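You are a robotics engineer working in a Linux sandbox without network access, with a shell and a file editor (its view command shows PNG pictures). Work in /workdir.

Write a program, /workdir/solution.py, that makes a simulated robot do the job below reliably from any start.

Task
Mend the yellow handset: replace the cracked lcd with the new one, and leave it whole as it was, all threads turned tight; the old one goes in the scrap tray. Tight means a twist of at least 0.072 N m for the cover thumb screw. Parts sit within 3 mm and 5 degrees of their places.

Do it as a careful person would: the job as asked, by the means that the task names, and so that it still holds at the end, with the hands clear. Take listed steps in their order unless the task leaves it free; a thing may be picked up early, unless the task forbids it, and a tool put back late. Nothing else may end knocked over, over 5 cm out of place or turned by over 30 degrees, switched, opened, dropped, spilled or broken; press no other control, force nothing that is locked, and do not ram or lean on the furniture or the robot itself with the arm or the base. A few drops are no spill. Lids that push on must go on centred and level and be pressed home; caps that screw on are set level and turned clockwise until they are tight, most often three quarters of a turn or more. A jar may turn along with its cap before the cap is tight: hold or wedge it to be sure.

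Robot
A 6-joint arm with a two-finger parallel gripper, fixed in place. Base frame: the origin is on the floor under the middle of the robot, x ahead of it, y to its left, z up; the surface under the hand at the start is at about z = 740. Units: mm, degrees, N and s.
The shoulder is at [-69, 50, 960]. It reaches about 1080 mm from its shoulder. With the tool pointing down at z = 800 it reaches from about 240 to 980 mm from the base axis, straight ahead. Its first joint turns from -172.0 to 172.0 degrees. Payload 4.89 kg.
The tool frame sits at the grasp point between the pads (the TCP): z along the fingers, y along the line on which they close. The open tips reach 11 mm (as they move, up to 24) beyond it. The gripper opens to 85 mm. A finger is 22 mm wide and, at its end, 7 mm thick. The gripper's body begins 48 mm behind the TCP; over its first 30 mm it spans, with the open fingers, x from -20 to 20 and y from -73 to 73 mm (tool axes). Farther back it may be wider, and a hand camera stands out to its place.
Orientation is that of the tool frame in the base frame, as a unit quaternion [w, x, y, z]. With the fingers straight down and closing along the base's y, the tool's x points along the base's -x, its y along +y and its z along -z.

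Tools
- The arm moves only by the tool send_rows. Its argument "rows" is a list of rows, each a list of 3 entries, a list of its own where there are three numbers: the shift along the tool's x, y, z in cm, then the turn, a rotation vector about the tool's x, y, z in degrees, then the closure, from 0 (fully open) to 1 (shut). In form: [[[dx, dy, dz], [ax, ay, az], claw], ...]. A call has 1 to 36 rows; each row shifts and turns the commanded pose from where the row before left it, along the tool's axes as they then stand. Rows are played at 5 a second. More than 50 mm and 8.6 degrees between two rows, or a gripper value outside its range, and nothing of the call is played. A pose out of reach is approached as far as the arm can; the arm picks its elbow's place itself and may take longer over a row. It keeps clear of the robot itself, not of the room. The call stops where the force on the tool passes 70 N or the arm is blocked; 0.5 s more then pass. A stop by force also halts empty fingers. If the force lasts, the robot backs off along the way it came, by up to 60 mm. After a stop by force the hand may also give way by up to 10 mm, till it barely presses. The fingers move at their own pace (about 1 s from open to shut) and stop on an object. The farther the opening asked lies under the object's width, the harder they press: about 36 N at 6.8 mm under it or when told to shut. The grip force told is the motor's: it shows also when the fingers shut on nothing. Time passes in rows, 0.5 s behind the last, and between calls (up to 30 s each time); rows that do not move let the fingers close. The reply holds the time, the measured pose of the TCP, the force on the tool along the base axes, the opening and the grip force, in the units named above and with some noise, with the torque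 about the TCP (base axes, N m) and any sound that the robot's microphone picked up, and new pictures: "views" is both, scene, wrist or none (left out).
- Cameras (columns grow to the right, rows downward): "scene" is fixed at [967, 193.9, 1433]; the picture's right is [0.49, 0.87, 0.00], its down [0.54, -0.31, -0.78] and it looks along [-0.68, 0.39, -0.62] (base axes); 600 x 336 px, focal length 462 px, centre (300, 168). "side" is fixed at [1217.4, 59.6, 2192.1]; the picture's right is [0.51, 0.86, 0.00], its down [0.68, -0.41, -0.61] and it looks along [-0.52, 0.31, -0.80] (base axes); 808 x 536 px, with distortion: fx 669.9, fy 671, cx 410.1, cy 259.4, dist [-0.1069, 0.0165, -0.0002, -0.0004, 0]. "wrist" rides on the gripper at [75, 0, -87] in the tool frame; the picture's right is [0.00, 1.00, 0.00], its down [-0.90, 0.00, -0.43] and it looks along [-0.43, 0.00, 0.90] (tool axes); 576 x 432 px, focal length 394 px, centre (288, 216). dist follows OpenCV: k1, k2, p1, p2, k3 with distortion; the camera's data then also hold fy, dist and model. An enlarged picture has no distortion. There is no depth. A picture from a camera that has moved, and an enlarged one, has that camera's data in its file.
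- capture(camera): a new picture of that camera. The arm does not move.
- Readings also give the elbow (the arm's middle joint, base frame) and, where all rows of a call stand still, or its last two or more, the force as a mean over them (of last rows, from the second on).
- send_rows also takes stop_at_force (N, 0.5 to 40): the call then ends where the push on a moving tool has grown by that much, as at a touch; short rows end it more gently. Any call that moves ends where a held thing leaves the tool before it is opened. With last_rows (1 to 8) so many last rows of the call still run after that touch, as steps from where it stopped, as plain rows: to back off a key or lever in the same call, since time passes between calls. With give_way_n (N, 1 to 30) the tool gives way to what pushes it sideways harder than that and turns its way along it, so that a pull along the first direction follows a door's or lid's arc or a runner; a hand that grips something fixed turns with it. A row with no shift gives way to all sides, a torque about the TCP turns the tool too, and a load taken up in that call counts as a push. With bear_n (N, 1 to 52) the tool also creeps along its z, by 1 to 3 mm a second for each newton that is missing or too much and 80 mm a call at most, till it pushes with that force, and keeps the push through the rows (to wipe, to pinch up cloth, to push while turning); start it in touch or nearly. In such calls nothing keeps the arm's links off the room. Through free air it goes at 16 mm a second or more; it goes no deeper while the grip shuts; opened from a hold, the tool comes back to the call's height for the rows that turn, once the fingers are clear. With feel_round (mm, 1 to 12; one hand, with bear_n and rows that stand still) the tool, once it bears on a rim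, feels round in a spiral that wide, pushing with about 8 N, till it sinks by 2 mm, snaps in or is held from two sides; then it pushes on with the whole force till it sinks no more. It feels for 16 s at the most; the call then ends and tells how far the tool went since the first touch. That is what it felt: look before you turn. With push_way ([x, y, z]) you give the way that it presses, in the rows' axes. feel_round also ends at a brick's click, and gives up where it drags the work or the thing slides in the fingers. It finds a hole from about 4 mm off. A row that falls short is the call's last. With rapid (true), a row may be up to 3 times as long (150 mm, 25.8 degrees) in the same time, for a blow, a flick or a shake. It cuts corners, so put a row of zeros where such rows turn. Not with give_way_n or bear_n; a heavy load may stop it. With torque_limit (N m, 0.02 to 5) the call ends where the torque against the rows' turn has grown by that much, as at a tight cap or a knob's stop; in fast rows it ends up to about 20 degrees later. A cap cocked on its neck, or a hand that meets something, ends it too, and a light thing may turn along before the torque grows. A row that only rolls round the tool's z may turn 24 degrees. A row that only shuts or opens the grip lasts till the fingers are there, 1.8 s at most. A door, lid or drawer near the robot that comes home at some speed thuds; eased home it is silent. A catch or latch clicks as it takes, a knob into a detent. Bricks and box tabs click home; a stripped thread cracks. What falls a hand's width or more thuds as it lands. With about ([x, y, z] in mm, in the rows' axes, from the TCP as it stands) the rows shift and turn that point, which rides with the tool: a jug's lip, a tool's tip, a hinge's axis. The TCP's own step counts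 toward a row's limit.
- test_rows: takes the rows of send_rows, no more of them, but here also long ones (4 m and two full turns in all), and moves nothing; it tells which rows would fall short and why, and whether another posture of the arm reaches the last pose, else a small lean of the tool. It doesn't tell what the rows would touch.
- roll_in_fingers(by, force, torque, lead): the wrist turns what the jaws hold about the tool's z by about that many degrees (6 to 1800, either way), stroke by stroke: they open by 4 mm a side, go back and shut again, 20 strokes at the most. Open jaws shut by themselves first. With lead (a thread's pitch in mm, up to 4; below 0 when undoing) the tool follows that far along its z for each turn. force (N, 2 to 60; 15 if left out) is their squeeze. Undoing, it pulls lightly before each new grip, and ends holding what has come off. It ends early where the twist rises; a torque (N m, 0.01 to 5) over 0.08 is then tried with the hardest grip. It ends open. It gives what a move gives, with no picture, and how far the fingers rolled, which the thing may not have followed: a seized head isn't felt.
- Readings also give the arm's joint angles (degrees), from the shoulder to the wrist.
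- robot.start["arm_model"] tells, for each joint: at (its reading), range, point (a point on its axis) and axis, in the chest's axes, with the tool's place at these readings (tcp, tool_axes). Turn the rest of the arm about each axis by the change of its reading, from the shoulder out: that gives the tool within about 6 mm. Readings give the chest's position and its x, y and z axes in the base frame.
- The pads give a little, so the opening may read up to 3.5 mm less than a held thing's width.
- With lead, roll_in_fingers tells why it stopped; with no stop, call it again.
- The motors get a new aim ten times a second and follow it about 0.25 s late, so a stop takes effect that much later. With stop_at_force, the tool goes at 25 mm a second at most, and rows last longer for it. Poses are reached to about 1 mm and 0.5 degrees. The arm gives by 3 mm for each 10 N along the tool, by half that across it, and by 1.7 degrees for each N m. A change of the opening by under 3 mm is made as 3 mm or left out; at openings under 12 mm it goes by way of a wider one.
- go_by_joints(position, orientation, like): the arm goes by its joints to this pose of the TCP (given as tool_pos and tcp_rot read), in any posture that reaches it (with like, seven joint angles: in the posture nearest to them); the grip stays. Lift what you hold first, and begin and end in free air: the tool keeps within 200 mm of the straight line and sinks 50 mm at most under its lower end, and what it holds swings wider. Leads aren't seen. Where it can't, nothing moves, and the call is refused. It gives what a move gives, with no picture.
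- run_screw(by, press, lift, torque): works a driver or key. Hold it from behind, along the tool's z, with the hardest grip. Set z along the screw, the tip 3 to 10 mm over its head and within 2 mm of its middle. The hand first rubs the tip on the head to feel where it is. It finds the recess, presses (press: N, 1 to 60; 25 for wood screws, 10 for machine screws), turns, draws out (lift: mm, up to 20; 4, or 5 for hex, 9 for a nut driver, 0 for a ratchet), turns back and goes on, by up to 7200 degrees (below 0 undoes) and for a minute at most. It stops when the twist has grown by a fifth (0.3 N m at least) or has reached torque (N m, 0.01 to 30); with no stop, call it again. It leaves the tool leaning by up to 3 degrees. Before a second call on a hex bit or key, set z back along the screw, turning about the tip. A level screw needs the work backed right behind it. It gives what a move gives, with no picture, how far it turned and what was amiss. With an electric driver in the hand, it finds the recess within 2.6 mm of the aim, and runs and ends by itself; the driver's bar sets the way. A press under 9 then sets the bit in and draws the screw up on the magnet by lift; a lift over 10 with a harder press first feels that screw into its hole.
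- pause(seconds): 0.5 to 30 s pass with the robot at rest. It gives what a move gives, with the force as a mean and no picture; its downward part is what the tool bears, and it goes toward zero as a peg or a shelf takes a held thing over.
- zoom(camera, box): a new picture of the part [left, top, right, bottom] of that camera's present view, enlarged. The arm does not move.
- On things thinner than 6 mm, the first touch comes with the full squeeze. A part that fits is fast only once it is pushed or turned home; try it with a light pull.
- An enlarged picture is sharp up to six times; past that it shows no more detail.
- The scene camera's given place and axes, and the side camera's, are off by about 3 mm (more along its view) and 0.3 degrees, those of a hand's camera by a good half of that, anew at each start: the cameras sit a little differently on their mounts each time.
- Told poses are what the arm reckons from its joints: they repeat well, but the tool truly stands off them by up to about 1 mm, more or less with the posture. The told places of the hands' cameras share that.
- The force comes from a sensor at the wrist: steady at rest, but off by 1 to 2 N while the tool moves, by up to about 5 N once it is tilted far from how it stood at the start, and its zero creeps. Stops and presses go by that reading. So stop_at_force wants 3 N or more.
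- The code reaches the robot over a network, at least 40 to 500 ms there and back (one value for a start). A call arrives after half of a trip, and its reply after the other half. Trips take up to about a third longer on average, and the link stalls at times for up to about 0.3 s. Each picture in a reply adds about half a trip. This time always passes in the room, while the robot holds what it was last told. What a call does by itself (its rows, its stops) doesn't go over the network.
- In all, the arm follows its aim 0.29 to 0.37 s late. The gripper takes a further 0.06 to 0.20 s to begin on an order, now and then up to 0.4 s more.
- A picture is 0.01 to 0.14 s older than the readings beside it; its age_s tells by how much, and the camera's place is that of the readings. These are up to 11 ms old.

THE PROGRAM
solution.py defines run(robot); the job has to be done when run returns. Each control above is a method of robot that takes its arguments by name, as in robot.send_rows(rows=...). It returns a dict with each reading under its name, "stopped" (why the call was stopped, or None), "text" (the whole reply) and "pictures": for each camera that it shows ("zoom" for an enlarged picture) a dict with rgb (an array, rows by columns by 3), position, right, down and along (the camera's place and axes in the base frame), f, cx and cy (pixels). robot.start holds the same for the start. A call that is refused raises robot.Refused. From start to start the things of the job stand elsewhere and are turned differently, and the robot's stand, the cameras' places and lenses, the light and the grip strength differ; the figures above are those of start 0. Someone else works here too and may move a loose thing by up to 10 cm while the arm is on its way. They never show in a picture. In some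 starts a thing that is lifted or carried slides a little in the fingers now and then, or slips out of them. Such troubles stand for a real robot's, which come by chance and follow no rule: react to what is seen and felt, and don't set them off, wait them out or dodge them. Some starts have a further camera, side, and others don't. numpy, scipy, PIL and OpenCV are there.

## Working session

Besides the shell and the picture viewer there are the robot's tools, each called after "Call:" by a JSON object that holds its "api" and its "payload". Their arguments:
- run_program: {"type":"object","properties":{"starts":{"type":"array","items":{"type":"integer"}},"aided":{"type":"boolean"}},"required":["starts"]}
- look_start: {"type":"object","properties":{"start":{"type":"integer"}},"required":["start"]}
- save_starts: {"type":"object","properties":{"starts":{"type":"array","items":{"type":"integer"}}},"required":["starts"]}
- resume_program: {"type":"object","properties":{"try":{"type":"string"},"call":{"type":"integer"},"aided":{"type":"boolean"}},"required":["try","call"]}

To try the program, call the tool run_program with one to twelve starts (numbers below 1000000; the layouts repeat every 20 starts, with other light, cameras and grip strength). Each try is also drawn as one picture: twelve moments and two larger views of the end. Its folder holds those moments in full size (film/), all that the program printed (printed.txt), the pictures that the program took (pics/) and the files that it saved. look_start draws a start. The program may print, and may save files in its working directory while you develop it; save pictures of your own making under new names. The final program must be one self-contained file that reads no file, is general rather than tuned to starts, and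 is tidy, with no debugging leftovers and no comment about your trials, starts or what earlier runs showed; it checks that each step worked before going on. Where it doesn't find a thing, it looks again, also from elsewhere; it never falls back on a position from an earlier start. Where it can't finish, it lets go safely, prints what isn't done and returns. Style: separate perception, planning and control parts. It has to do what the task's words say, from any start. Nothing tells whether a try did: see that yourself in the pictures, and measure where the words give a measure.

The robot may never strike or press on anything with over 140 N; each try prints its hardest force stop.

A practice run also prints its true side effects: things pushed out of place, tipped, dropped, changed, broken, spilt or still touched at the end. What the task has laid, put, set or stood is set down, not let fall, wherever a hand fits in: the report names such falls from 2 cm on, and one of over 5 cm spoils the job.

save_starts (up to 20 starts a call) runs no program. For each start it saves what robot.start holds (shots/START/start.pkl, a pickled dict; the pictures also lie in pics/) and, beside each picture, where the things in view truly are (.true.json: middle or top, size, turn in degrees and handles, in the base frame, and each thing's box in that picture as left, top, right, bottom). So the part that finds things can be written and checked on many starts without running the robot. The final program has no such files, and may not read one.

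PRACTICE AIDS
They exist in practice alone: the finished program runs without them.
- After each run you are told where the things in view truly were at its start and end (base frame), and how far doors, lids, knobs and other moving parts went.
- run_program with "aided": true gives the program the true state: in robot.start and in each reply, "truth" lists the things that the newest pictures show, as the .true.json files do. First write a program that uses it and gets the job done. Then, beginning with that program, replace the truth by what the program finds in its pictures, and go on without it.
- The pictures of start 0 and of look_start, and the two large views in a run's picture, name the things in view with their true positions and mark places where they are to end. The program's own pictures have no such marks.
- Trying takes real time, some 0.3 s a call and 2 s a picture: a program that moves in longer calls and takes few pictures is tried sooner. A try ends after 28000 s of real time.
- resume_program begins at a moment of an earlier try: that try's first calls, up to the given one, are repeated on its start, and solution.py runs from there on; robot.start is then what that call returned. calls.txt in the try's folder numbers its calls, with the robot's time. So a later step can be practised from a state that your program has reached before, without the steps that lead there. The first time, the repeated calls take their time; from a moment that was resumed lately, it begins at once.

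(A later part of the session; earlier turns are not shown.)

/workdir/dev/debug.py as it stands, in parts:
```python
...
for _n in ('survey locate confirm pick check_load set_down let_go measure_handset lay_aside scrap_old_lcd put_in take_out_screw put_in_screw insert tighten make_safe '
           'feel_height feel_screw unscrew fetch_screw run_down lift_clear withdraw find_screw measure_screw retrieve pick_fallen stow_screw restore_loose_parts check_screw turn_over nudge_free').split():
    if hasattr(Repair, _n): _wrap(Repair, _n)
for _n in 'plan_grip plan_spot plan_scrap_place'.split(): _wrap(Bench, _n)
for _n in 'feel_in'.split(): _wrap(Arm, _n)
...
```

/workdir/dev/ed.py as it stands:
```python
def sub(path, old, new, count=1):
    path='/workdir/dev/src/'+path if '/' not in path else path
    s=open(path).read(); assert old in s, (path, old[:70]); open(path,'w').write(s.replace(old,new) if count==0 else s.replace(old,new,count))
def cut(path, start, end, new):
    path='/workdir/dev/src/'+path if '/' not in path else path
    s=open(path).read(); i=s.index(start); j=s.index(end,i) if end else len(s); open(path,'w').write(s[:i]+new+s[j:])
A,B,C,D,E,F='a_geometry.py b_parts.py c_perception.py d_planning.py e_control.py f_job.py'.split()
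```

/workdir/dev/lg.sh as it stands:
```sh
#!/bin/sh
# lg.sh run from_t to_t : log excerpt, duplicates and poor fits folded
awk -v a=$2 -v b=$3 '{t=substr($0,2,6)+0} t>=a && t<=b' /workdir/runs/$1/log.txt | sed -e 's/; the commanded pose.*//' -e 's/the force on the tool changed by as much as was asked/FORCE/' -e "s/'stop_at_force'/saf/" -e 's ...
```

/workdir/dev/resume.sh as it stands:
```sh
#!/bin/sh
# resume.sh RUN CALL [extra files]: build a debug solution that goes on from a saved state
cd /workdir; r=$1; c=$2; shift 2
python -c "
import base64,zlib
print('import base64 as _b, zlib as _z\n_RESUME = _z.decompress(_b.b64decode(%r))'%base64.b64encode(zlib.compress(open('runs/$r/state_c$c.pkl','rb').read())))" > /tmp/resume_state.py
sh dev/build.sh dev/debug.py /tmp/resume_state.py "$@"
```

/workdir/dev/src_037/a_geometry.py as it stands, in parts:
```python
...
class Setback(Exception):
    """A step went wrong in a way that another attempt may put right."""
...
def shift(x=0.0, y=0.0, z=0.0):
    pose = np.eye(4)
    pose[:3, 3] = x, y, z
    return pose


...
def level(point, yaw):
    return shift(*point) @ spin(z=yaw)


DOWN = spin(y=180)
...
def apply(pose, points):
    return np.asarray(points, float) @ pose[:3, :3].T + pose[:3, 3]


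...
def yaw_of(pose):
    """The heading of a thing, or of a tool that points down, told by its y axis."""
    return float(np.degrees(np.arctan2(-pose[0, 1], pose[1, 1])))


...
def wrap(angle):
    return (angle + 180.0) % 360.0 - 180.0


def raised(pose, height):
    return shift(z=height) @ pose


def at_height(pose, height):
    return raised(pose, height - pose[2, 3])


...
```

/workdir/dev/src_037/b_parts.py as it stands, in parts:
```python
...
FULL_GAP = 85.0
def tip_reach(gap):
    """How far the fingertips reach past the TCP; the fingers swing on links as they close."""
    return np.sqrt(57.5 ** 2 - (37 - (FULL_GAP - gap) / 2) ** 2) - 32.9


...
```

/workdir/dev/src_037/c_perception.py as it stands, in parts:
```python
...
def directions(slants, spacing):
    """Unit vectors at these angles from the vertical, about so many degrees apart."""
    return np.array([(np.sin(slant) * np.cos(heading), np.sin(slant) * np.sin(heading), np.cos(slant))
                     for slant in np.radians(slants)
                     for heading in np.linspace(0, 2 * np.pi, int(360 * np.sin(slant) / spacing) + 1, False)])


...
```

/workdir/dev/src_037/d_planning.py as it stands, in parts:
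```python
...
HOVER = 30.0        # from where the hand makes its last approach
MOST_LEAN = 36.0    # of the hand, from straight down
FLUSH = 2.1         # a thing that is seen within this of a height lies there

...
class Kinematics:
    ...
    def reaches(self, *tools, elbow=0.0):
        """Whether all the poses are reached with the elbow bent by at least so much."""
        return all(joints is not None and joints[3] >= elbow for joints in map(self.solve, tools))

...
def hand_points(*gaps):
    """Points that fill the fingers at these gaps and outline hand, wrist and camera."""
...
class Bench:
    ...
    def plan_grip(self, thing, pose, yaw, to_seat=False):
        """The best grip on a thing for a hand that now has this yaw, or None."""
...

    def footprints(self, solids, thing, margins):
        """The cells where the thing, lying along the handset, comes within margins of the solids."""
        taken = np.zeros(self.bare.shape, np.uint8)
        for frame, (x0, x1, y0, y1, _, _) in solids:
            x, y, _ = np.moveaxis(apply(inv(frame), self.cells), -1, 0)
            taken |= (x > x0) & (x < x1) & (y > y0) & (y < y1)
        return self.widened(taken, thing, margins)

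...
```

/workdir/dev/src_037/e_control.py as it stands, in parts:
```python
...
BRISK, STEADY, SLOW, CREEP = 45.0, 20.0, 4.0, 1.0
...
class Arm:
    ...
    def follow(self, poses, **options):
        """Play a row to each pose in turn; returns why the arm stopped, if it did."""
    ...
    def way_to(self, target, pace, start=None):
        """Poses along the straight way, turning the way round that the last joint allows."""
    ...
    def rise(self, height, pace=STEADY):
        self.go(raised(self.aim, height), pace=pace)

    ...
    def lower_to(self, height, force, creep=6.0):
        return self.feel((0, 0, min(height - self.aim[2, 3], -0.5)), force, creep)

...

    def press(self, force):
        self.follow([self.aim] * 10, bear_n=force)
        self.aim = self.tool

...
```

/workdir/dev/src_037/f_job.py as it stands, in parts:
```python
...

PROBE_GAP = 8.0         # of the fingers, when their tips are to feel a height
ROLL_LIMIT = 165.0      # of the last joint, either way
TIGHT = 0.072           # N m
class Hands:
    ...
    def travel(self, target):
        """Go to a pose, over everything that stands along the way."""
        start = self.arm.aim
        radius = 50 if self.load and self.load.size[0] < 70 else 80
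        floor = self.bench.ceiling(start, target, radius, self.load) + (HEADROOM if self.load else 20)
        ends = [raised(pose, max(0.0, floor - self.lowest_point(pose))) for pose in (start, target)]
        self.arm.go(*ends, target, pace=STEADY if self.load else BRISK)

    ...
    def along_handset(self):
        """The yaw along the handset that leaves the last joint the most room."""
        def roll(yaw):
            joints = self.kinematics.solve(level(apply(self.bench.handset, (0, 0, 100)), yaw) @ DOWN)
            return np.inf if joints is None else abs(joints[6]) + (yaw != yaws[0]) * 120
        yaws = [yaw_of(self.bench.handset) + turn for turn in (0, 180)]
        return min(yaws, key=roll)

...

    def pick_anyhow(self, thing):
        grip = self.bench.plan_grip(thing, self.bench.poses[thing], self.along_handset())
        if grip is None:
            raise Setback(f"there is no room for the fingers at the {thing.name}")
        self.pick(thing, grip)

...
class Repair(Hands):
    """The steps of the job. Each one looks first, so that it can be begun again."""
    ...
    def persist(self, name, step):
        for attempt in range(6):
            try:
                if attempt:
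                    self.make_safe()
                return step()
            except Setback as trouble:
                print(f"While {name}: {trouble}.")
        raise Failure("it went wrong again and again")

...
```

Call:
{"api": "run_program", "payload": {"starts": [100,101,102,103,104,105,106,107,108,109,110,111], "aided": true}}

```text
start 100: the program ran to its end; ended at 905 s after 405 calls; force stops 0; side effects: none; picture: runs/037_start100/film.png
truly, at the start (base frame, mm): new lcd middle [498.0, 438.0, 754.0], turned 159.0 degrees; handset chassis middle [390.0, 555.0, 768.0], turned 0.0 degrees; handset back cover middle [390.0, 555.0, 778.0], turned 0.0 degrees; handset front cover middle [390.0, 555.0, 770.0], turned 0.0 degrees; cover thumb screw middle [334.0, 555.0, 784.0], turned 0.0 degrees; cover thumb screw middle [443.0, 555.0, 784.0], turned 0.0 degrees; scrap top [590.0, 670.0, 744.0], turned 0.0 degrees; parts rest middle [508.0, 469.0, 746.0], turned 11.0 degrees
truly, at the end (base frame, mm): new lcd middle [412.0, 555.0, 764.0], turned 0.0 degrees; handset chassis middle [390.0, 555.0, 768.0], turned 0.0 degrees; handset back cover middle [390.0, 554.0, 778.0], turned 0.0 degrees; handset front cover middle [390.0, 555.0, 770.0], turned 0.0 degrees; cover thumb screw middle [334.0, 555.0, 784.0], turned 69.0 degrees; cover thumb screw middle [443.0, 555.0, 784.0], turned 72.0 degrees; cracked lcd middle [590.0, 670.0, 746.0], turned 0.0 degrees; scrap top [590.0, 670.0, 744.0], turned 0.0 degrees; parts rest middle [508.0, 469.0, 746.0], turned 11.0 degrees; screw stand middle [390.0, 670.0, 746.0], turned 0.0 degrees; scrap tray middle [590.0, 670.0, 752.0], turned 0.0 degrees; parts rest middle [190.0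, 645.0, 746.0], turned 0.0 degrees; leaflet middle [390.0, 914.0, 873.0], turned 0.0 degrees
[900] The handset is mended.

start 101: the program ran to its end; ended at 962 s after 424 calls; force stops 0; side effects: none; picture: runs/037_start101/film.png
truly, at the start (base frame, mm): new lcd middle [761.0, 580.0, 742.0], turned 8.0 degrees; handset chassis middle [440.0, 555.0, 768.0], turned 0.0 degrees; handset back cover middle [440.0, 555.0, 778.0], turned 0.0 degrees; handset front cover middle [440.0, 555.0, 770.0], turned 0.0 degrees; cover thumb screw middle [384.0, 555.0, 784.0], turned 0.0 degrees; cover thumb screw middle [493.0, 555.0, 784.0], turned 0.0 degrees; scrap top [640.0, 670.0, 744.0], turned 0.0 degrees; parts rest middle [630.0, 540.0, 746.0], turned 0.0 degrees
truly, at the end (base frame, mm): new lcd middle [463.0, 555.0, 764.0], turned 0.0 degrees; handset chassis middle [440.0, 555.0, 768.0], turned 0.0 degrees; handset back cover middle [440.0, 554.0, 778.0], turned 0.0 degrees; handset front cover middle [440.0, 555.0, 770.0], turned 0.0 degrees; cover thumb screw middle [384.0, 555.0, 784.0], turned 29.0 degrees; cover thumb screw middle [493.0, 555.0, 784.0], turned 42.0 degrees; cracked lcd middle [639.0, 670.0, 746.0], turned 0.0 degrees; scrap top [640.0, 670.0, 744.0], turned 0.0 degrees; screw stand middle [440.0, 670.0, 746.0], turned 0.0 degrees; parts rest middle [630.0, 540.0, 746.0], turned 0.0 degrees; scrap tray middle [640.0, 670.0, 752.0], turned 0.0 degrees; parts rest middle [240.0, 645.0, 746.0], turned 0.0 degrees; leaflet middle [440.0, 914.0, 873.0], turned 0.0 degrees
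[957] The handset is mended.

start 102: the program ran to its end; ended at 934 s after 428 calls; force stops 0; side effects: none; picture: runs/037_start102/film.png
truly, at the start (base frame, mm): new lcd middle [582.0, 467.0, 754.0], turned 37.0 degrees; handset chassis middle [440.0, 555.0, 768.0], turned 0.0 degrees; handset back cover middle [440.0, 555.0, 778.0], turned 0.0 degrees; handset front cover middle [440.0, 555.0, 770.0], turned 0.0 degrees; cover thumb screw middle [384.0, 555.0, 784.0], turned 0.0 degrees; cover thumb screw middle [493.0, 555.0, 784.0], turned 0.0 degrees; scrap top [640.0, 670.0, 744.0], turned 0.0 degrees; parts rest middle [561.0, 439.0, 746.0], turned 0.0 degrees
truly, at the end (base frame, mm): new lcd middle [462.0, 555.0, 764.0], turned 0.0 degrees; handset chassis middle [440.0, 555.0, 768.0], turned 0.0 degrees; handset back cover middle [439.0, 554.0, 778.0], turned 0.0 degrees; handset front cover middle [440.0, 555.0, 770.0], turned 0.0 degrees; cover thumb screw middle [384.0, 555.0, 784.0], turned 66.0 degrees; cover thumb screw middle [493.0, 555.0, 784.0], turned 72.0 degrees; cracked lcd middle [640.0, 670.0, 746.0], turned 0.0 degrees; scrap top [640.0, 670.0, 744.0], turned 0.0 degrees; screw stand middle [440.0, 670.0, 746.0], turned 0.0 degrees; parts rest middle [561.0, 439.0, 746.0], turned 0.0 degrees; scrap tray middle [640.0, 670.0, 752.0], turned 0.0 degrees; parts rest middle [240.0, 645.0, 746.0], turned 0.0 degrees; leaflet middle [568.0, 877.0, 873.0], turned -5.0 degrees
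[380] While taking off the main board: it slipped out of the fingers.
[929] The handset is mended.

start 103: the program ran to its end; ended at 954 s after 414 calls; force stops 0; side effects: none; picture: runs/037_start103/film.png
truly, at the start (base frame, mm): new lcd middle [23.0, 630.0, 742.0], turned -123.0 degrees; handset chassis middle [103.0, 753.0, 768.0], turned -45.0 degrees; handset back cover middle [103.0, 753.0, 778.0], turned -45.0 degrees; handset front cover middle [103.0, 753.0, 770.0], turned -45.0 degrees; cover thumb screw middle [63.0, 793.0, 784.0], turned -45.0 degrees; cover thumb screw middle [140.0, 716.0, 784.0], turned -45.0 degrees; scrap top [325.0, 693.0, 744.0], turned -45.0 degrees
truly, at the end (base frame, mm): new lcd middle [118.0, 738.0, 764.0], turned -45.0 degrees; handset chassis middle [102.0, 753.0, 768.0], turned -45.0 degrees; handset back cover middle [102.0, 753.0, 778.0], turned -45.0 degrees; handset front cover middle [103.0, 753.0, 770.0], turned -45.0 degrees; cover thumb screw middle [63.0, 793.0, 784.0], turned 23.0 degrees; cover thumb screw middle [140.0, 716.0, 784.0], turned 45.0 degrees; cracked lcd middle [326.0, 693.0, 746.0], turned -45.0 degrees; scrap top [325.0, 693.0, 744.0], turned -45.0 degrees; screw stand middle [184.0, 834.0, 746.0], turned -45.0 degrees; parts rest middle [226.0, 608.0, 746.0], turned -45.0 degrees; scrap tray middle [325.0, 693.0, 752.0], turned -45.0 degrees; leaflet middle [417.0, 876.0, 873.0], turned -37.0 degrees; parts rest middle [25.0, 958.0, 746.0], turned -45.0 degrees
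[486] While fitting the new LCD: the new LCD is no longer where it was.
[949] The handset is mended.

start 104: the program ran to its end; ended at 972 s after 431 calls; force stops 0; side effects: none; picture: runs/037_start104/film.png
truly, at the start (base frame, mm): new lcd middle [419.0, 397.0, 742.0], turned -50.0 degrees; handset chassis middle [340.0, 505.0, 768.0], turned 0.0 degrees; handset back cover middle [340.0, 505.0, 778.0], turned 0.0 degrees; handset front cover middle [340.0, 505.0, 770.0], turned 0.0 degrees; cover thumb screw middle [284.0, 505.0, 784.0], turned 0.0 degrees; cover thumb screw middle [393.0, 505.0, 784.0], turned 0.0 degrees; scrap top [540.0, 620.0, 744.0], turned 0.0 degrees; screw stand middle [340.0, 620.0, 746.0], turned 0.0 degrees; parts rest middle [140.0, 595.0, 746.0], turned 0.0 degrees; parts rest middle [530.0, 490.0, 746.0], turned 0.0 degrees; scrap tray middle [540.0, 620.0, 752.0], turned 0.0 degrees; leaflet middle [356.0, 862.0, 873.0], turned -1.0 degrees
truly, at the end (base frame, mm): new lcd middle [362.0, 505.0, 764.0], turned 0.0 degrees; handset chassis middle [340.0, 505.0, 768.0], turned 0.0 degrees; handset back cover middle [340.0, 504.0, 778.0], turned 0.0 degrees; handset front cover middle [340.0, 505.0, 770.0], turned 0.0 degrees; cover thumb screw middle [284.0, 505.0, 784.0], turned 34.0 degrees; cover thumb screw middle [393.0, 505.0, 784.0], turned 69.0 degrees; cracked lcd middle [519.0, 599.0, 746.0], turned 10.0 degrees; scrap top [540.0, 620.0, 744.0], turned 0.0 degrees; screw stand middle [340.0, 620.0, 746.0], turned 0.0 degrees; parts rest middle [530.0, 490.0, 746.0], turned 0.0 degrees; scrap tray middle [540.0, 620.0, 752.0], turned 0.0 degrees; parts rest middle [140.0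, 595.0, 746.0], turned 0.0 degrees; leaflet middle [356.0, 862.0, 873.0], turned -1.0 degrees
[450] While scrapping the old LCD: it slipped out of the fingers.
[495] While scrapping the old LCD: it slipped out of the fingers.
[967] The handset is mended.

start 105: the program ran to its end; ended at 1068 s after 461 calls; force stops 0; side effects: none; picture: runs/037_start105/film.png
truly, at the start (base frame, mm): new lcd middle [592.0, 512.0, 744.0], turned -97.0 degrees; handset chassis middle [440.0, 505.0, 768.0], turned 0.0 degrees; handset back cover middle [440.0, 505.0, 778.0], turned 0.0 degrees; handset front cover middle [440.0, 505.0, 770.0], turned 0.0 degrees; cover thumb screw middle [384.0, 505.0, 784.0], turned 0.0 degrees; cover thumb screw middle [493.0, 505.0, 784.0], turned 0.0 degrees; scrap top [640.0, 620.0, 744.0], turned 0.0 degrees
truly, at the end (base frame, mm): new lcd middle [462.0, 505.0, 764.0], turned 0.0 degrees; handset chassis middle [440.0, 505.0, 768.0], turned 0.0 degrees; handset back cover middle [440.0, 504.0, 778.0], turned 0.0 degrees; handset front cover middle [440.0, 505.0, 770.0], turned 0.0 degrees; cover thumb screw middle [384.0, 505.0, 784.0], turned 26.0 degrees; cover thumb screw middle [493.0, 505.0, 784.0], turned 35.0 degrees; cracked lcd middle [640.0, 620.0, 746.0], turned 0.0 degrees; scrap top [640.0, 620.0, 744.0], turned 0.0 degrees; screw stand middle [440.0, 620.0, 746.0], turned 0.0 degrees; parts rest middle [636.0, 495.0, 746.0], turned -8.0 degrees; scrap tray middle [640.0, 620.0, 752.0], turned 0.0 degrees; leaflet middle [554.0, 820.0, 873.0], turned -4.0 degrees; parts rest middle [240.0, 595.0, 746.0], turned 0.0 degrees
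[544] While fitting the new LCD: the new LCD had to be laid flat first.
[1063] The handset is mended.

start 106: the program ran to its end; ended at 1093 s after 455 calls; force stops 0; side effects: none; picture: runs/037_start106/film.png
truly, at the start (base frame, mm): new lcd middle [690.0, 469.0, 752.0], turned 7.0 degrees; handset chassis middle [490.0, 555.0, 768.0], turned 0.0 degrees; handset back cover middle [490.0, 555.0, 778.0], turned 0.0 degrees; handset front cover middle [490.0, 555.0, 770.0], turned 0.0 degrees; cover thumb screw middle [434.0, 555.0, 784.0], turned 0.0 degrees; cover thumb screw middle [543.0, 555.0, 784.0], turned 0.0 degrees; scrap top [690.0, 670.0, 744.0], turned 0.0 degrees; parts rest middle [290.0, 645.0, 746.0], turned 0.0 degrees; screw stand middle [490.0, 670.0, 746.0], turned 0.0 degrees; parts rest middle [714.0, 510.0, 746.0], turned -5.0 degrees
truly, at the end (base frame, mm): new lcd middle [513.0, 555.0, 764.0], turned 0.0 degrees; handset chassis middle [490.0, 555.0, 768.0], turned 0.0 degrees; handset back cover middle [490.0, 555.0, 778.0], turned 0.0 degrees; handset front cover middle [490.0, 555.0, 770.0], turned 0.0 degrees; cover thumb screw middle [434.0, 555.0, 784.0], turned 39.0 degrees; cover thumb screw middle [543.0, 555.0, 784.0], turned 14.0 degrees; cracked lcd middle [690.0, 659.0, 746.0], turned -90.0 degrees; scrap top [690.0, 670.0, 744.0], turned 0.0 degrees; screw stand middle [490.0, 670.0, 746.0], turned 0.0 degrees; parts rest middle [714.0, 513.0, 746.0], turned -6.0 degrees; scrap tray middle [690.0, 670.0, 752.0], turned 0.0 degrees; parts rest middle [290.0, 645.0, 746.0], turned 0.0 degrees; leaflet middle [577.0, 887.0, 873.0], turned 3.0 degrees
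[548] While fitting the new LCD: the fingers did not get hold of the new LCD.
[573] While fitting the new LCD: the fingers did not get hold of the new LCD.
[646] While fitting the main board: it slipped out of the fingers.
[1087] The handset is mended.

start 107: the program ran to its end; ended at 703 s after 332 calls; force stops 0; side effects: none; picture: runs/037_start107/film.png
truly, at the start (base frame, mm): new lcd middle [403.0, 494.0, 742.0], turned 77.0 degrees; handset chassis middle [240.0, 605.0, 768.0], turned 0.0 degrees; handset back cover middle [240.0, 605.0, 778.0], turned 0.0 degrees; handset front cover middle [240.0, 605.0, 770.0], turned 0.0 degrees; cover thumb screw middle [184.0, 605.0, 784.0], turned 0.0 degrees; cover thumb screw middle [293.0, 605.0, 784.0], turned 0.0 degrees; scrap top [440.0, 720.0, 744.0], turned 0.0 degrees; screw stand middle [240.0, 720.0, 746.0], turned 0.0 degrees; parts rest middle [430.0, 590.0, 746.0], turned 0.0 degrees; parts rest middle [40.0, 695.0, 746.0], turned 0.0 degrees; scrap tray middle [440.0, 720.0, 752.0], turned 0.0 degrees
truly, at the end (base frame, mm): new lcd middle [262.0, 605.0, 764.0], turned 0.0 degrees; handset main board middle [240.0, 605.0, 768.0], turned 0.0 degrees; handset chassis middle [176.0, 558.0, 762.0], turned -2.0 degrees; handset battery middle [174.0, 553.0, 768.0], turned -2.0 degrees; handset back cover middle [235.0, 477.0, 745.0], turned 0.0 degrees; handset front cover middle [240.0, 605.0, 770.0], turned 0.0 degrees; loudspeaker middle [135.0, 554.0, 769.0], turned -2.0 degrees; handset camera middle [215.0, 552.0, 769.0], turned -2.0 degrees; cover thumb screw middle [223.0, 720.0, 753.0], turned 124.0 degrees; cover thumb screw middle [257.0, 720.0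, 753.0], turned 133.0 degrees; cracked lcd middle [440.0, 720.0, 746.0], turned 0.0 degrees; scrap top [440.0, 720.0, 744.0], turned 0.0 degrees; screw stand middle [240.0, 720.0, 746.0], turned 0.0 degrees; parts rest middle [40.0, 695.0, 746.0], turned 0.0 degrees; parts rest middle [430.0, 590.0, 746.0], turned 0.0 degrees; scrap tray middle [440.0, 720.0, 752.0], turned 0.0 degrees
[319] While taking off the back cover: it slipped out of the fingers.
[481] While fitting the new LCD: it slipped out of the fingers.
[529] While fitting the new LCD: the new LCD had to be laid flat first.
[647] While fitting the chassis: it slipped out of the fingers.
[661] While fitting the chassis: there is no room for the fingers at the chassis.
[671] While fitting the chassis: there is no room for the fingers at the chassis.
[680] While fitting the chassis: there is no room for the fingers at the chassis.
[689] While fitting the chassis: there is no room for the fingers at the chassis.
[698] While fitting the chassis: there is no room for the fingers at the chassis.
[698] Not done, from fitting the chassis on: it went wrong again and again.

start 108: the program ran to its end; ended at 930 s after 447 calls; force stops 0; side effects: none; picture: runs/037_start108/film.png
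truly, at the start (base frame, mm): new lcd middle [217.0, 520.0, 742.0], turned 20.0 degrees; handset chassis middle [340.0, 505.0, 768.0], turned 0.0 degrees; handset back cover middle [340.0, 505.0, 778.0], turned 0.0 degrees; handset front cover middle [340.0, 505.0, 770.0], turned 0.0 degrees; cover thumb screw middle [284.0, 505.0, 784.0], turned 0.0 degrees; cover thumb screw middle [393.0, 505.0, 784.0], turned 0.0 degrees; scrap top [540.0, 620.0, 744.0], turned 0.0 degrees; parts rest middle [530.0, 490.0, 746.0], turned 0.0 degrees
truly, at the end (base frame, mm): new lcd middle [362.0, 505.0, 764.0], turned 0.0 degrees; handset chassis middle [340.0, 505.0, 768.0], turned 0.0 degrees; handset back cover middle [340.0, 505.0, 778.0], turned 0.0 degrees; handset front cover middle [340.0, 505.0, 770.0], turned 0.0 degrees; cover thumb screw middle [284.0, 505.0, 784.0], turned 75.0 degrees; cover thumb screw middle [393.0, 505.0, 784.0], turned 50.0 degrees; cracked lcd middle [540.0, 620.0, 746.0], turned 0.0 degrees; scrap top [540.0, 620.0, 744.0], turned 0.0 degrees; screw stand middle [340.0, 620.0, 746.0], turned 0.0 degrees; parts rest middle [530.0, 490.0, 746.0], turned 0.0 degrees; scrap tray middle [540.0, 620.0, 752.0], turned 0.0 degrees; leaflet middle [414.0, 820.0, 873.0], turned -5.0 degrees; parts rest middle [140.0, 595.0, 746.0], turned 0.0 degrees
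[926] The handset is mended.

start 109: the program ran to its end; ended at 995 s after 411 calls; force stops 0; side effects: none; picture: runs/037_start109/film.png
truly, at the start (base frame, mm): new lcd middle [605.0, 192.0, 742.0], turned -126.0 degrees; handset chassis middle [605.0, 460.0, 768.0], turned -90.0 degrees; handset back cover middle [605.0, 460.0, 778.0], turned -90.0 degrees; handset front cover middle [605.0, 460.0, 770.0], turned -90.0 degrees; cover thumb screw middle [605.0, 516.0, 784.0], turned -90.0 degrees; cover thumb screw middle [605.0, 407.0, 784.0], turned -90.0 degrees; scrap top [497.0, 454.0, 744.0], turned 79.0 degrees; open phone body middle [582.0, -25.0, 755.0], turned -90.0 degrees; replacement screen middle [678.0, -25.0, 753.0], turned -90.0 degrees; parts rest middle [675.0, -25.0, 746.0], turned -90.0 degrees; parts rest middle [590.0, 270.0, 746.0], turned -90.0 degrees; slim battery middle [765.0, -25.0, 754.0], turned -90.0 degrees; thumb nut middle [725.0, -150.0, 747.0], turned -90.0 degrees; end stop middle [789.0, -178.0, 753.0], turned 0.0 degrees
truly, at the end (base frame, mm): new lcd middle [604.0, 438.0, 764.0], turned -90.0 degrees; handset chassis middle [605.0, 460.0, 768.0], turned -90.0 degrees; handset back cover middle [605.0, 460.0, 778.0], turned -90.0 degrees; handset front cover middle [605.0, 460.0, 770.0], turned -90.0 degrees; cover thumb screw middle [605.0, 516.0, 784.0], turned -85.0 degrees; cover thumb screw middle [605.0, 407.0, 784.0], turned -39.0 degrees; cracked lcd middle [501.0, 449.0, 746.0], turned -101.0 degrees; scrap top [497.0, 454.0, 744.0], turned 79.0 degrees; scrap tray middle [497.0, 454.0, 752.0], turned 79.0 degrees; screw stand middle [720.0, 460.0, 746.0], turned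 -90.0 degrees; parts rest middle [590.0, 270.0, 746.0], turned -90.0 degrees; leaflet middle [916.0, 372.0, 873.0], turned -102.0 degrees; parts rest middle [695.0, 660.0, 746.0], turned -90.0 degrees
[990] The handset is mended.

start 110: the program ran to its end; ended at 1083 s after 433 calls; force stops 0; side effects: none; picture: runs/037_start110/film.png
truly, at the start (base frame, mm): new lcd middle [552.0, 556.0, 744.0], turned -152.0 degrees; handset chassis middle [390.0, 555.0, 768.0], turned 0.0 degrees; handset back cover middle [390.0, 555.0, 778.0], turned 0.0 degrees; handset front cover middle [390.0, 555.0, 770.0], turned 0.0 degrees; cover thumb screw middle [334.0, 555.0, 784.0], turned 0.0 degrees; cover thumb screw middle [443.0, 555.0, 784.0], turned 0.0 degrees; scrap top [590.0, 670.0, 744.0], turned 0.0 degrees; parts rest middle [190.0, 645.0, 746.0], turned 0.0 degrees; screw stand middle [390.0, 670.0, 746.0], turned 0.0 degrees; leaflet middle [489.0, 854.0, 873.0], turned -5.0 degrees
truly, at the end (base frame, mm): new lcd middle [413.0, 555.0, 764.0], turned 0.0 degrees; handset chassis middle [390.0, 555.0, 768.0], turned 0.0 degrees; handset back cover middle [390.0, 555.0, 778.0], turned 1.0 degrees; handset front cover middle [390.0, 555.0, 770.0], turned 0.0 degrees; cover thumb screw middle [334.0, 555.0, 784.0], turned 26.0 degrees; cover thumb screw middle [443.0, 555.0, 784.0], turned 50.0 degrees; cracked lcd middle [589.0, 669.0, 746.0], turned 0.0 degrees; scrap top [590.0, 670.0, 744.0], turned 0.0 degrees; screw stand middle [390.0, 670.0, 746.0], turned 0.0 degrees; parts rest middle [601.0, 522.0, 746.0], turned -5.0 degrees; scrap tray middle [590.0, 670.0, 752.0], turned 0.0 degrees; leaflet middle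 [489.0, 854.0, 873.0], turned -5.0 degrees; parts rest middle [190.0, 645.0, 746.0], turned 0.0 degrees
[566] While fitting the new LCD: the new LCD had to be laid flat first.
[1077] The handset is mended.

start 111: the program ran to its end; ended at 953 s after 448 calls; force stops 0; side effects: none; picture: runs/037_start111/film.png
truly, at the start (base frame, mm): new lcd middle [708.0, 477.0, 752.0], turned 166.0 degrees; handset chassis middle [490.0, 505.0, 768.0], turned 0.0 degrees; handset back cover middle [490.0, 505.0, 778.0], turned 0.0 degrees; handset front cover middle [490.0, 505.0, 770.0], turned 0.0 degrees; cover thumb screw middle [434.0, 505.0, 784.0], turned 0.0 degrees; cover thumb screw middle [543.0, 505.0, 784.0], turned 0.0 degrees; scrap top [690.0, 620.0, 744.0], turned 0.0 degrees; parts rest middle [290.0, 595.0, 746.0], turned 0.0 degrees
truly, at the end (base frame, mm): new lcd middle [513.0, 505.0, 764.0], turned 0.0 degrees; handset chassis middle [490.0, 505.0, 768.0], turned 0.0 degrees; handset back cover middle [490.0, 504.0, 778.0], turned 0.0 degrees; handset front cover middle [490.0, 505.0, 770.0], turned 0.0 degrees; cover thumb screw middle [434.0, 505.0, 784.0], turned 35.0 degrees; cover thumb screw middle [543.0, 505.0, 784.0], turned 63.0 degrees; cracked lcd middle [690.0, 620.0, 746.0], turned 0.0 degrees; scrap top [690.0, 620.0, 744.0], turned 0.0 degrees; screw stand middle [490.0, 620.0, 746.0], turned 0.0 degrees; parts rest middle [690.0, 436.0, 746.0], turned -21.0 degrees; scrap tray middle [690.0, 620.0, 752.0], turned 0.0 degrees; parts rest middle [290.0, 595.0, 746.0], turned 0.0 degrees; leaflet middle [510.0, 851.0, 873.0], turned 0.0 degrees
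[463] While fitting the new LCD: the fingers did not get hold of the new LCD.
[503] While fitting the new LCD: the new LCD had to be laid flat first.
[948] The handset is mended.
```

```bash
cd /workdir; sh dev/lg.sh 037_start107 615 662 | cut -c1-175 | tail -36
```

```text
[ 632.5 c290] p=[ 72.7 484.6 776.7] e=[ 0.1 -0.5 -0.1] 0.1 r2 j6=72.4 F=[0.1, -0.9, -0.3] Tz=0.01 gap=66.9 ff=0.0 
[ 635.3 c291] p=[ 72.6 484.9 763.1] e=[-0.1 -0.2 0.4] 0.0 r10 {saf: 4} j6=72.4 F=[-0.3, -0.6, 0.1] Tz=0.01 gap=66.9 ff=0.1 
[ 637.3 c292] p=[ 72.6 484.9 763.3] e=[-0.1 -0.2 0.6] 0.0 r1 j6=72.4 F=[0.0, -1.3, 0.6] Tz=0.0 gap=55.9 ff=33.5 
[ 637.3 c292] > lift_clear
[ 642.9 c293] p=[ 72.4 484.5 785.1] e=[-0.3 -0.6 -0.2] 0.0 r24 {saf: 4.5} j6=72.4 F=[-0.2, -0.6, -1.6] Tz=-0.01 gap=55.9 ff=34.1 
[ 642.9 c293] > check_load
[ 643.9 c294] view v076 wrist
[ 643.9 c294] fit chassis ['v076'] [ 72.44 484.63 761.44] y0.02 t0.0,0.1 sup 0.96 seen 0.60
[ 643.9 c294] fit chassis ['v076'] [ 72.15 484.6 761.32] y-0.04 t0.0,0.6 sup 0.99 seen 0.60
[ 643.9 c294] < held [-0.08 0. 23.56] y0.09 t-0.0,0.0
[ 643.9 c294] > insert [239.99 605.11 760.72] y0.06 t0.0,0.0
[ 646.8 c295] p=[201.4 577.4 810.8] e=[-38.5 -27.7 -0.5] -0.0 r14 j6=63.1 F=[-0.8, -0.7, -0.9] Tz=-0.01 gap=49.0 ff=0.0 stopped in row 11: the held thing left the tool
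[ 646.8 c295] ## While fitting the chassis: it slipped out of the fingers.
[ 646.8 c295] === STATE c295 step 10
[ 646.8 c295] > make_safe
[ 646.8 c295] > let_go
[ 647.9 c296] p=[201.7 577.6 810.8] e=[0.3 0.2 0. ] -0.0 r1 j6=63.1 F=[-1.1, -1.2, -0.5] Tz=-0.02 gap=60.0 ff=0.1 
[ 649.3 c297] p=[201.5 577.5 841.1] e=[-0.1 -0.1 0.3] -0.0 r3 j6=63.1 F=[-0.2, -0.4, -0.6] Tz=0.0 gap=60.0 ff=0.1 
[ 649.3 c297] > put_in chassis
[ 649.3 c297] > locate chassis
[ 651.4 c298] p=[190.3 537.2 863. ] e=[ 0.3 -0.1 0.3] 0.1 r4 j6=62.2 F=[-0.3, -0.6, -0.8] Tz=0.0 gap=85.1 ff=0.0 
[ 652.3 c299] view v077 wrist
[ 654.0 c300] p=[189.2 617.3 863. ] e=[-0.7 0. 0.3] 0.1 r4 j6=65.7 F=[-0.3, -1.1, -0.4] Tz=-0.01 gap=85.1 ff=0.0 
[ 654.9 c301] view v078 wrist
[ 657.1 c302] p=[165.7 514.8 862.9] e=[-0.2 -0.5 0.2] 0.1 r5 j6=63.5 F=[-0.6, -0.1, -0.9] Tz=0.01 gap=85.1 ff=0.0 
[ 658.0 c303] view v079 wrist
[ 659.7 c304] p=[165.6 595.2 862.6] e=[-0.3 -0.1 -0.1] 0.1 r4 j6=67.0 F=[0.1, -0.7, -1.0] Tz=0.0 gap=85.1 ff=0.0 
[ 660.6 c305] view v080 wrist
[ 660.6 c305] fit chassis ['v079', 'v080'] [176.17 562.07 755.94] y-1.99 t33.7,0.3 sup 0.85 seen 0.47
[ 660.6 c305] < locate [176.17 562.07 755.94] y-1.99 t33.7,0.3 truth [176.0, 558.0, 762.0] y-2.0 t34
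[ 660.6 c305] > plan_grip chassis [176.17 562.07 755.94] y-1.99 t33.7,0.3 0.05671795579255856
[ 660.6 c305] > plan_grip chassis [176.17 562.07 755.94] y-1.99 t33.7,0.3 0.05671795579255856
[ 660.6 c305] ## While fitting the chassis: there is no room for the fingers at the chassis.
[ 660.6 c305] === STATE c305 step 10
[ 660.6 c305] > make_safe
[ 660.6 c305] > let_go
```

View /workdir/runs/037_start107/film.png

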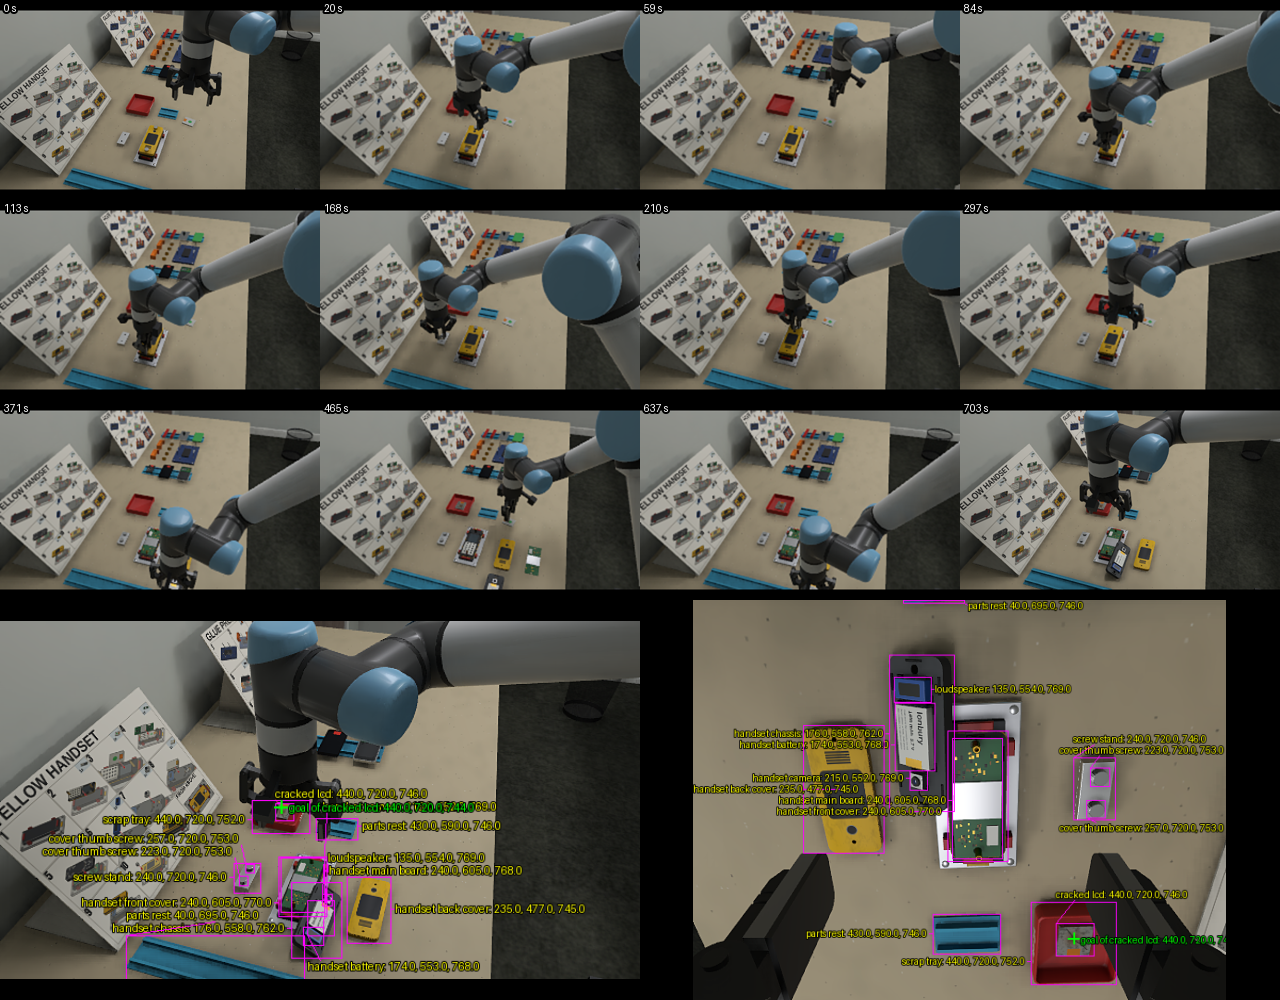

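```bash
cd /workdir; sh dev/lg.sh 037_start106 528 600 0.75 | grep -v "view v\|> locate\|> confirm\|make_safe\|let_go\|STATE" | cut -c1-175 | head -40; echo; sh dev/lg.sh 037_start111 445 490 0.75 | grep -v "view v\|> locate\|> confirm\|make_safe\|let_go\|STATE" | cut -c1-175 | head -26
```

```text
[ 528.8 c209] p=[682.6 426.5 858.8] e=[-0.2 0.1 -0.6] -0.1 r23 j6=17.9 F=[0.1, 0.5, -0.5] Tz=-0.02 gap=84.8 ff=0.0 
[ 531.9 c211] p=[674.1 506. 859.6] e=[0.1 0. 0.2] 0.0 r4 j6=23.5 F=[0.1, -0.2, -0.7] Tz=-0.01 gap=84.8 ff=0.0 
[ 533.0 c212] fit new LCD ['v043', 'v044'] [689.23 469.9 750.51] y5.90 t30.5,1.1 sup 0.80 seen 0.71
[ 533.0 c212] fit new LCD ['v043', 'v044'] [689.28 469.91 750.51] y5.80 t30.5,1.3 sup 0.80 seen 0.71
[ 533.0 c212] fit new LCD ['v043', 'v044'] [689.35 469.92 750.52] y5.74 t30.4,1.3 sup 0.78 seen 0.71
[ 533.0 c212] fit new LCD ['v043', 'v044'] [689.28 469.91 750.52] y5.81 t30.5,1.3 sup 0.80 seen 0.71
[ 533.0 c212] fit new LCD ['v043', 'v044'] [689.26 469.91 750.52] y5.84 t30.5,1.2 sup 0.81 seen 0.71
[ 533.0 c212] fit new LCD ['v043', 'v044'] [689.23 469.9 750.51] y5.92 t30.5,1.1 sup 0.80 seen 0.71
[ 533.0 c212] fit new LCD ['v043', 'v044'] [689.35 469.92 750.53] y5.75 t30.5,1.3 sup 0.77 seen 0.71
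[ 533.0 c212] fit new LCD ['v043', 'v044'] [689.32 469.92 750.52] y5.76 t30.5,1.3 sup 0.79 seen 0.71
[ 533.0 c212] < locate [689.26 469.91 750.52] y5.84 t30.5,1.2 truth [690.0, 469.0, 752.0] y7.0 t30
[ 533.0 c212] > plan_grip new LCD [689.26 469.91 750.52] y5.84 t30.5,1.2 0.12559931029230506
[ 533.0 c212] > plan_grip new LCD [689.26 469.91 750.52] y5.84 t30.5,1.2 0.12559931029230506
[ 533.0 c212] < plan_grip Grip([ 0. 0. 22.41] y-90.00 t0.0,-0.0 w47 o58) truth [690.0, 469.0, 752.0] y7.0 t30
[ 533.0 c212] > pick new LCD Grip([ 0. 0. 22.41] y-90.00 t0.0,-0.0 w47 o58)
[ 540.8 c213] p=[693.3 443.7 795.8] e=[0.2 0.1 0.1] -0.1 r17 j6=100.7 F=[-0.3, 1.3, -0.1] Tz=0.01 gap=58.0 ff=0.0 
[ 541.9 c214] fit new LCD ['v045'] [689.86 470.16 750.61] y5.91 t30.5,1.2 sup 0.87 seen 0.85
[ 541.9 c214] < confirm [689.86 470.16 750.61] y5.91 t30.5,1.2 truth [690.0, 469.0, 752.0] y7.0 t30
[ 543.7 c215] p=[692.1 452.1 781.8] e=[-0.5 0.2 -0.2] -0.1 r3 j6=101.4 F=[-0.8, 1.0, 0.1] Tz=-0.04 gap=58.0 ff=0.0 
[ 546.5 c216] p=[691.2 458.9 770.1] e=[-0.4 -0. 0.1] -0.1 r9 {saf: 4} j6=102.0 F=[-0.6, 1.2, 0.3] Tz=-0.02 gap=58.0 ff=0.0 
[ 548.1 c217] p=[691.5 458.4 771.6] e=[-0.1 -0.6 1.6] -0.1 r1 j6=102.0 F=[0.4, 0.3, 2.5] Tz=0.04 gap=40.5 ff=0.3 
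[ 548.1 c217] ## While fitting the new LCD: the fingers did not get hold of the new LCD.
[ 549.7 c218] p=[691.6 458.4 769.6] e=[ 0. -0.6 -0.4] -0.1 r1 j6=102.0 F=[-0.5, 1.1, -0.2] Tz=-0.01 gap=51.2 ff=0.0 
[ 551.2 c219] p=[694. 443.4 795.5] e=[ 0.2 -0.5 -0.3] -0.1 r3 j6=100.6 F=[-0.6, 1.2, -0.4] Tz=-0.02 gap=51.2 ff=0.1 
[ 551.2 c219] > put_in new LCD
[ 555.6 c220] p=[682.7 426.5 860. ] e=[-0.3 -0.2 0.1] -0.2 r17 j6=18.6 F=[0.0, 0.2, -0.7] Tz=-0.02 gap=85.2 ff=0.0 
[ 558.8 c222] p=[674.6 506.4 860.2] e=[-0.2 0.1 0.3] -0.3 r4 j6=24.2 F=[0.1, -0.1, -0.1] Tz=-0.02 gap=85.2 ff=0.1 
[ 560.0 c223] fit new LCD ['v046', 'v047'] [687.1 470.4 749.25] y5.44 t24.2,-4.9 sup 0.92 seen 0.71
[ 560.0 c223] fit new LCD ['v046', 'v047'] [687.1 470.4 749.24] y5.43 t24.2,-4.9 sup 0.92 seen 0.71
[ 560.0 c223] fit new LCD ['v046', 'v047'] [687.11 470.4 749.24] y5.43 t24.2,-4.9 sup 0.92 seen 0.71
[ 560.0 c223] fit new LCD ['v046', 'v047'] [687.1 470.4 749.24] y5.43 t24.2,-4.9 sup 0.92 seen 0.71
[ 560.0 c223] fit new LCD ['v046', 'v047'] [687.1 470.4 749.25] y5.43 t24.2,-4.9 sup 0.92 seen 0.71
[ 560.0 c223] fit short parts rest ['v046', 'v047'] [713.08 509.55 739.42] y84.33 t-0.0,0.0 sup 0.76 seen 0.77
[ 560.0 c223] < locate [687.1 470.4 749.24] y5.43 t24.2,-4.9 truth [687.0, 470.0, 752.0] y3.0 t24
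[ 560.0 c223] > plan_grip new LCD [687.1 470.4 749.24] y5.43 t24.2,-4.9 0.12559931029230506
[ 560.0 c223] < plan_grip Grip([ 4. 0. 25.24] y-0.00 t0.0,-0.0 w40 o46) truth [687.0, 470.0, 752.0] y3.0 t24
[ 560.0 c223] > pick new LCD Grip([ 4. 0. 25.24] y-0.00 t0.0,-0.0 w40 o46)
[ 564.9 c224] p=[688.2 447. 799.7] e=[-0.3 -0.7 -0. ] -0.3 r6 j6=16.4 F=[0.0, 0.6, -0.4] Tz=0.01 gap=46.4 ff=0.1 
[ 566.1 c225] fit new LCD ['v048'] [686.82 470.65 749.34] y5.19 t24.2,-4.8 sup 0.90 seen 0.87
[ 566.1 c225] < confirm [686.82 470.65 749.34] y5.19 t24.2,-4.8 truth [687.0, 470.0, 752.0] y3.0 t24

[ 446.0 c201] p=[679.3 659.5 853.3] e=[ 0.1 -0.5 -0.4] -0.1 r4 j6=38.4 F=[0.4, 0.3, 0.8] Tz=0.0 gap=85.1 ff=0.0 
[ 447.8 c202] fit old LCD ['v041', 'v042'] [690.36 619.71 743.87] y-0.11 t0.1,-0.8 sup 0.95 seen 0.59
[ 447.8 c202] fit scrap tray ['v041', 'v042'] [690.32 619.54 739.71] y-0.10 t-0.0,-0.0 sup 0.98 seen 0.69
[ 447.8 c202] fit scrap tray ['v041', 'v042'] [690.33 619.54 739.7 ] y-0.09 t-0.0,-0.0 sup 0.99 seen 0.69
[ 447.8 c202] < locate [690.36 619.71 743.87] y-0.11 t0.1,-0.8 truth [690.0, 620.0, 746.0] y0.0 t0
[ 447.8 c202] > put_in new LCD
[ 450.5 c203] p=[689.1 441.4 858.9] e=[ 0.1 -0.1 -0.2] 0.1 r7 j6=37.6 F=[0.3, 0.5, 0.6] Tz=-0.01 gap=85.1 ff=0.0 
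[ 453.0 c205] p=[706.2 519.8 859. ] e=[-0.4 0.2 -0.1] 0.2 r4 j6=42.1 F=[0.2, -0.1, 0.4] Tz=0.0 gap=85.1 ff=0.1 
[ 453.9 c206] fit new LCD ['v043', 'v044'] [708.13 476.08 749.63] y167.12 t23.8,-3.4 sup 1.00 seen 0.71
[ 453.9 c206] fit short parts rest ['v043', 'v044'] [690.57 436.67 739.72] y68.44 t0.0,0.0 sup 0.77 seen 1.00
[ 453.9 c206] fit short parts rest ['v043', 'v044'] [690.58 436.66 739.71] y68.43 t0.0,0.0 sup 0.77 seen 1.00
[ 453.9 c206] < locate [708.13 476.08 749.63] y167.12 t23.8,-3.4 truth [708.0, 477.0, 752.0] y166.0 t24
[ 453.9 c206] > plan_grip new LCD [708.13 476.08 749.63] y167.12 t23.8,-3.4 -0.05957167464264971
[ 453.9 c206] < plan_grip Grip([ 0. 0. 25.24] y180.00 t0.0,-0.0 w40 o51) truth [708.0, 477.0, 752.0] y166.0 t24
[ 453.9 c206] > pick new LCD Grip([ 0. 0. 25.24] y180.00 t0.0,-0.0 w40 o51)
[ 457.0 c207] p=[717.1 497.6 799.9] e=[ 0.8 0.5 -0.2] 0.1 r5 j6=47.7 F=[0.8, 1.5, 2.2] Tz=0.01 gap=51.3 ff=0.0 
[ 457.9 c208] fit new LCD ['v045'] [708.24 476.21 749.56] y167.12 t23.8,-3.4 sup 0.93 seen 0.87
[ 457.9 c208] < confirm [708.24 476.21 749.56] y167.12 t23.8,-3.4 truth [708.0, 477.0, 752.0] y166.0 t24
[ 459.1 c209] p=[713.7 491. 784.9] e=[-0.3 -0.1 -0.5] 0.1 r2 j6=47.6 F=[0.2, 0.9, 1.6] Tz=0.02 gap=51.3 ff=0.1 
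[ 461.7 c210] p=[712.2 486. 772.8] e=[0.2 0.2 0.2] 0.1 r9 {saf: 4} j6=47.3 F=[0.6, 1.3, 2.2] Tz=0.0 gap=51.3 ff=0.0 
[ 462.9 c211] p=[712.2 486.2 771.7] e=[ 0.2 0.4 -0.9] 0.1 r1 j6=47.4 F=[0.0, 1.5, 2.5] Tz=0.0 gap=31.5 ff=0.4 stopped in row 1: the held thing left the tool
[ 462.9 c211] ## While fitting the new LCD: the fingers did not get hold of the new LCD.
[ 464.1 c212] p=[712.2 486.2 771.7] e=[0. 0. 0.] 0.0 r1 j6=47.4 F=[0.6, 1.8, 1.4] Tz=0.02 gap=42.6 ff=0.1 
[ 465.6 c213] p=[716.4 497.2 799.5] e=[-0.3 -0.4 0.4] 0.0 r4 j6=47.8 F=[0.2, 1.0, 1.1] Tz=0.01 gap=42.6 ff=0.1 
[ 465.6 c213] > put_in new LCD
[ 467.4 c214] p=[688.9 441.3 859.6] e=[-0.1 -0.4 0.5] 0.3 r5 j6=37.7 F=[0.5, 0.3, 0.3] Tz=-0.01 gap=85.1 ff=0.1 
```

```bash
cd /workdir; python - <<'E'
exec(open('/workdir/dev/ed.py').read())
sub(D,'''    def footprints(self''','''    def plan_drag(self, thing, yaw):
        """For a thing that leaves the fingers no room: the tool pose in which their tips press
        on it, and the level way by which they draw it into the open. None if there is none."""
        pose, hand = self.poses[thing], hand_points(PROBE_GAP)
        shadow = apply(pose, thing.outline) * (1, 1, 0) + (0, 0, self.table + 1)

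        def room(way):
            return self.room(shadow + way, without=thing)

        ways = [length * unit for length in (15, 30, 45, 60, 80) for unit in directions([90], 15)]
        ways = [way for way in ways if min(room(way / 4), room(way / 2), room(way)) > min(room(0), 1) - 1]
        ways.sort(key=lambda way: 0.15 * np.linalg.norm(way) - min(room(way), 20))
        yaws = sorted(yaw_of(pose) + np.arange(0, 360, 90), key=lambda other: abs(wrap(other - yaw)))
        for way, x, y, heading in itertools.product(ways, (0, -0.3, 0.3), (0, -0.25, 0.25), yaws):
            tips = level(apply(pose, np.multiply((x, y, 1), thing.size)), heading)
            path = [tips, at_height(shift(*way) @ tips, self.table + thing.size[2])]
            tools = [point @ shift(z=tip_reach(PROBE_GAP)) @ DOWN for point in path]
            if all(self.room(apply(tool, hand), without=thing) > 1.5 for tool in tools) \\
                    and self.kinematics.reaches(*tools, raised(tools[0], 60)):
                return tools[0], way
        return None

    def footprints(self''')
sub(D,'''FLUSH = 2.1 ''','''PROBE_GAP = 8.0     # of the fingers, when their tips are to feel or press
FLUSH = 2.1 ''')
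sub(F,'''PROBE_GAP = 8.0         # of the fingers, when their tips are to feel a height
''','')
sub(F,'''    def pick_anyhow(self, thing):
        grip = self.bench.plan_grip(thing, self.bench.poses[thing], self.along_handset())
        if grip is None:
            raise Setback(f"there is no room for the fingers at the {thing.name}")
''','''    def draw_free(self, thing):
        """Press the fingertips lightly on a thing and draw it away from what hems it in."""
        arm, plan = self.arm, self.bench.plan_drag(thing, self.along_handset())
        if plan is None:
            return
        tool, way = plan
        arm.claw = 1 - PROBE_GAP / FULL_GAP
        self.travel(raised(tool, HOVER))
        if arm.lower_to(tool[2, 3] - 10, force=3.5, creep=25):
            arm.press(5, way)
            self.bench.poses[thing] = shift(*way) @ self.bench.poses[thing]
        arm.rise(HOVER)

    def pick_anyhow(self, thing):
        grip = self.bench.plan_grip(thing, self.bench.poses[thing], self.along_handset())
        if grip is None:
            self.draw_free(thing)
            raise Setback(f"there was no room for the fingers at the {thing.name}")
''')
sub(E,'''    def press(self, force):
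        self.follow([self.aim] * 10, bear_n=force)
''','''    def press(self, force, way=(0, 0, 0)):
        """Bear on what the tool touches, and keep bearing on it along a way."""
        self.follow([self.aim] * 10 + self.way_to(shift(*way) @ self.aim, SLOW), bear_n=force)
''')
sub(F,"for attempt in range(6):","for attempt in range(10):")
sub('/workdir/dev/debug.py',"turn_over nudge_free","turn_over draw_free")
sub('/workdir/dev/debug.py',"plan_grip plan_spot","plan_grip plan_drag plan_spot")
E
cat > /tmp/one.py <<'E'
_steps1 = Repair.steps
Repair.steps = lambda self: itertools.islice(_steps1(self), 1)
E
sh dev/resume.sh 037_start107 305 /tmp/one.py
```

```text
2079 solution.py
```

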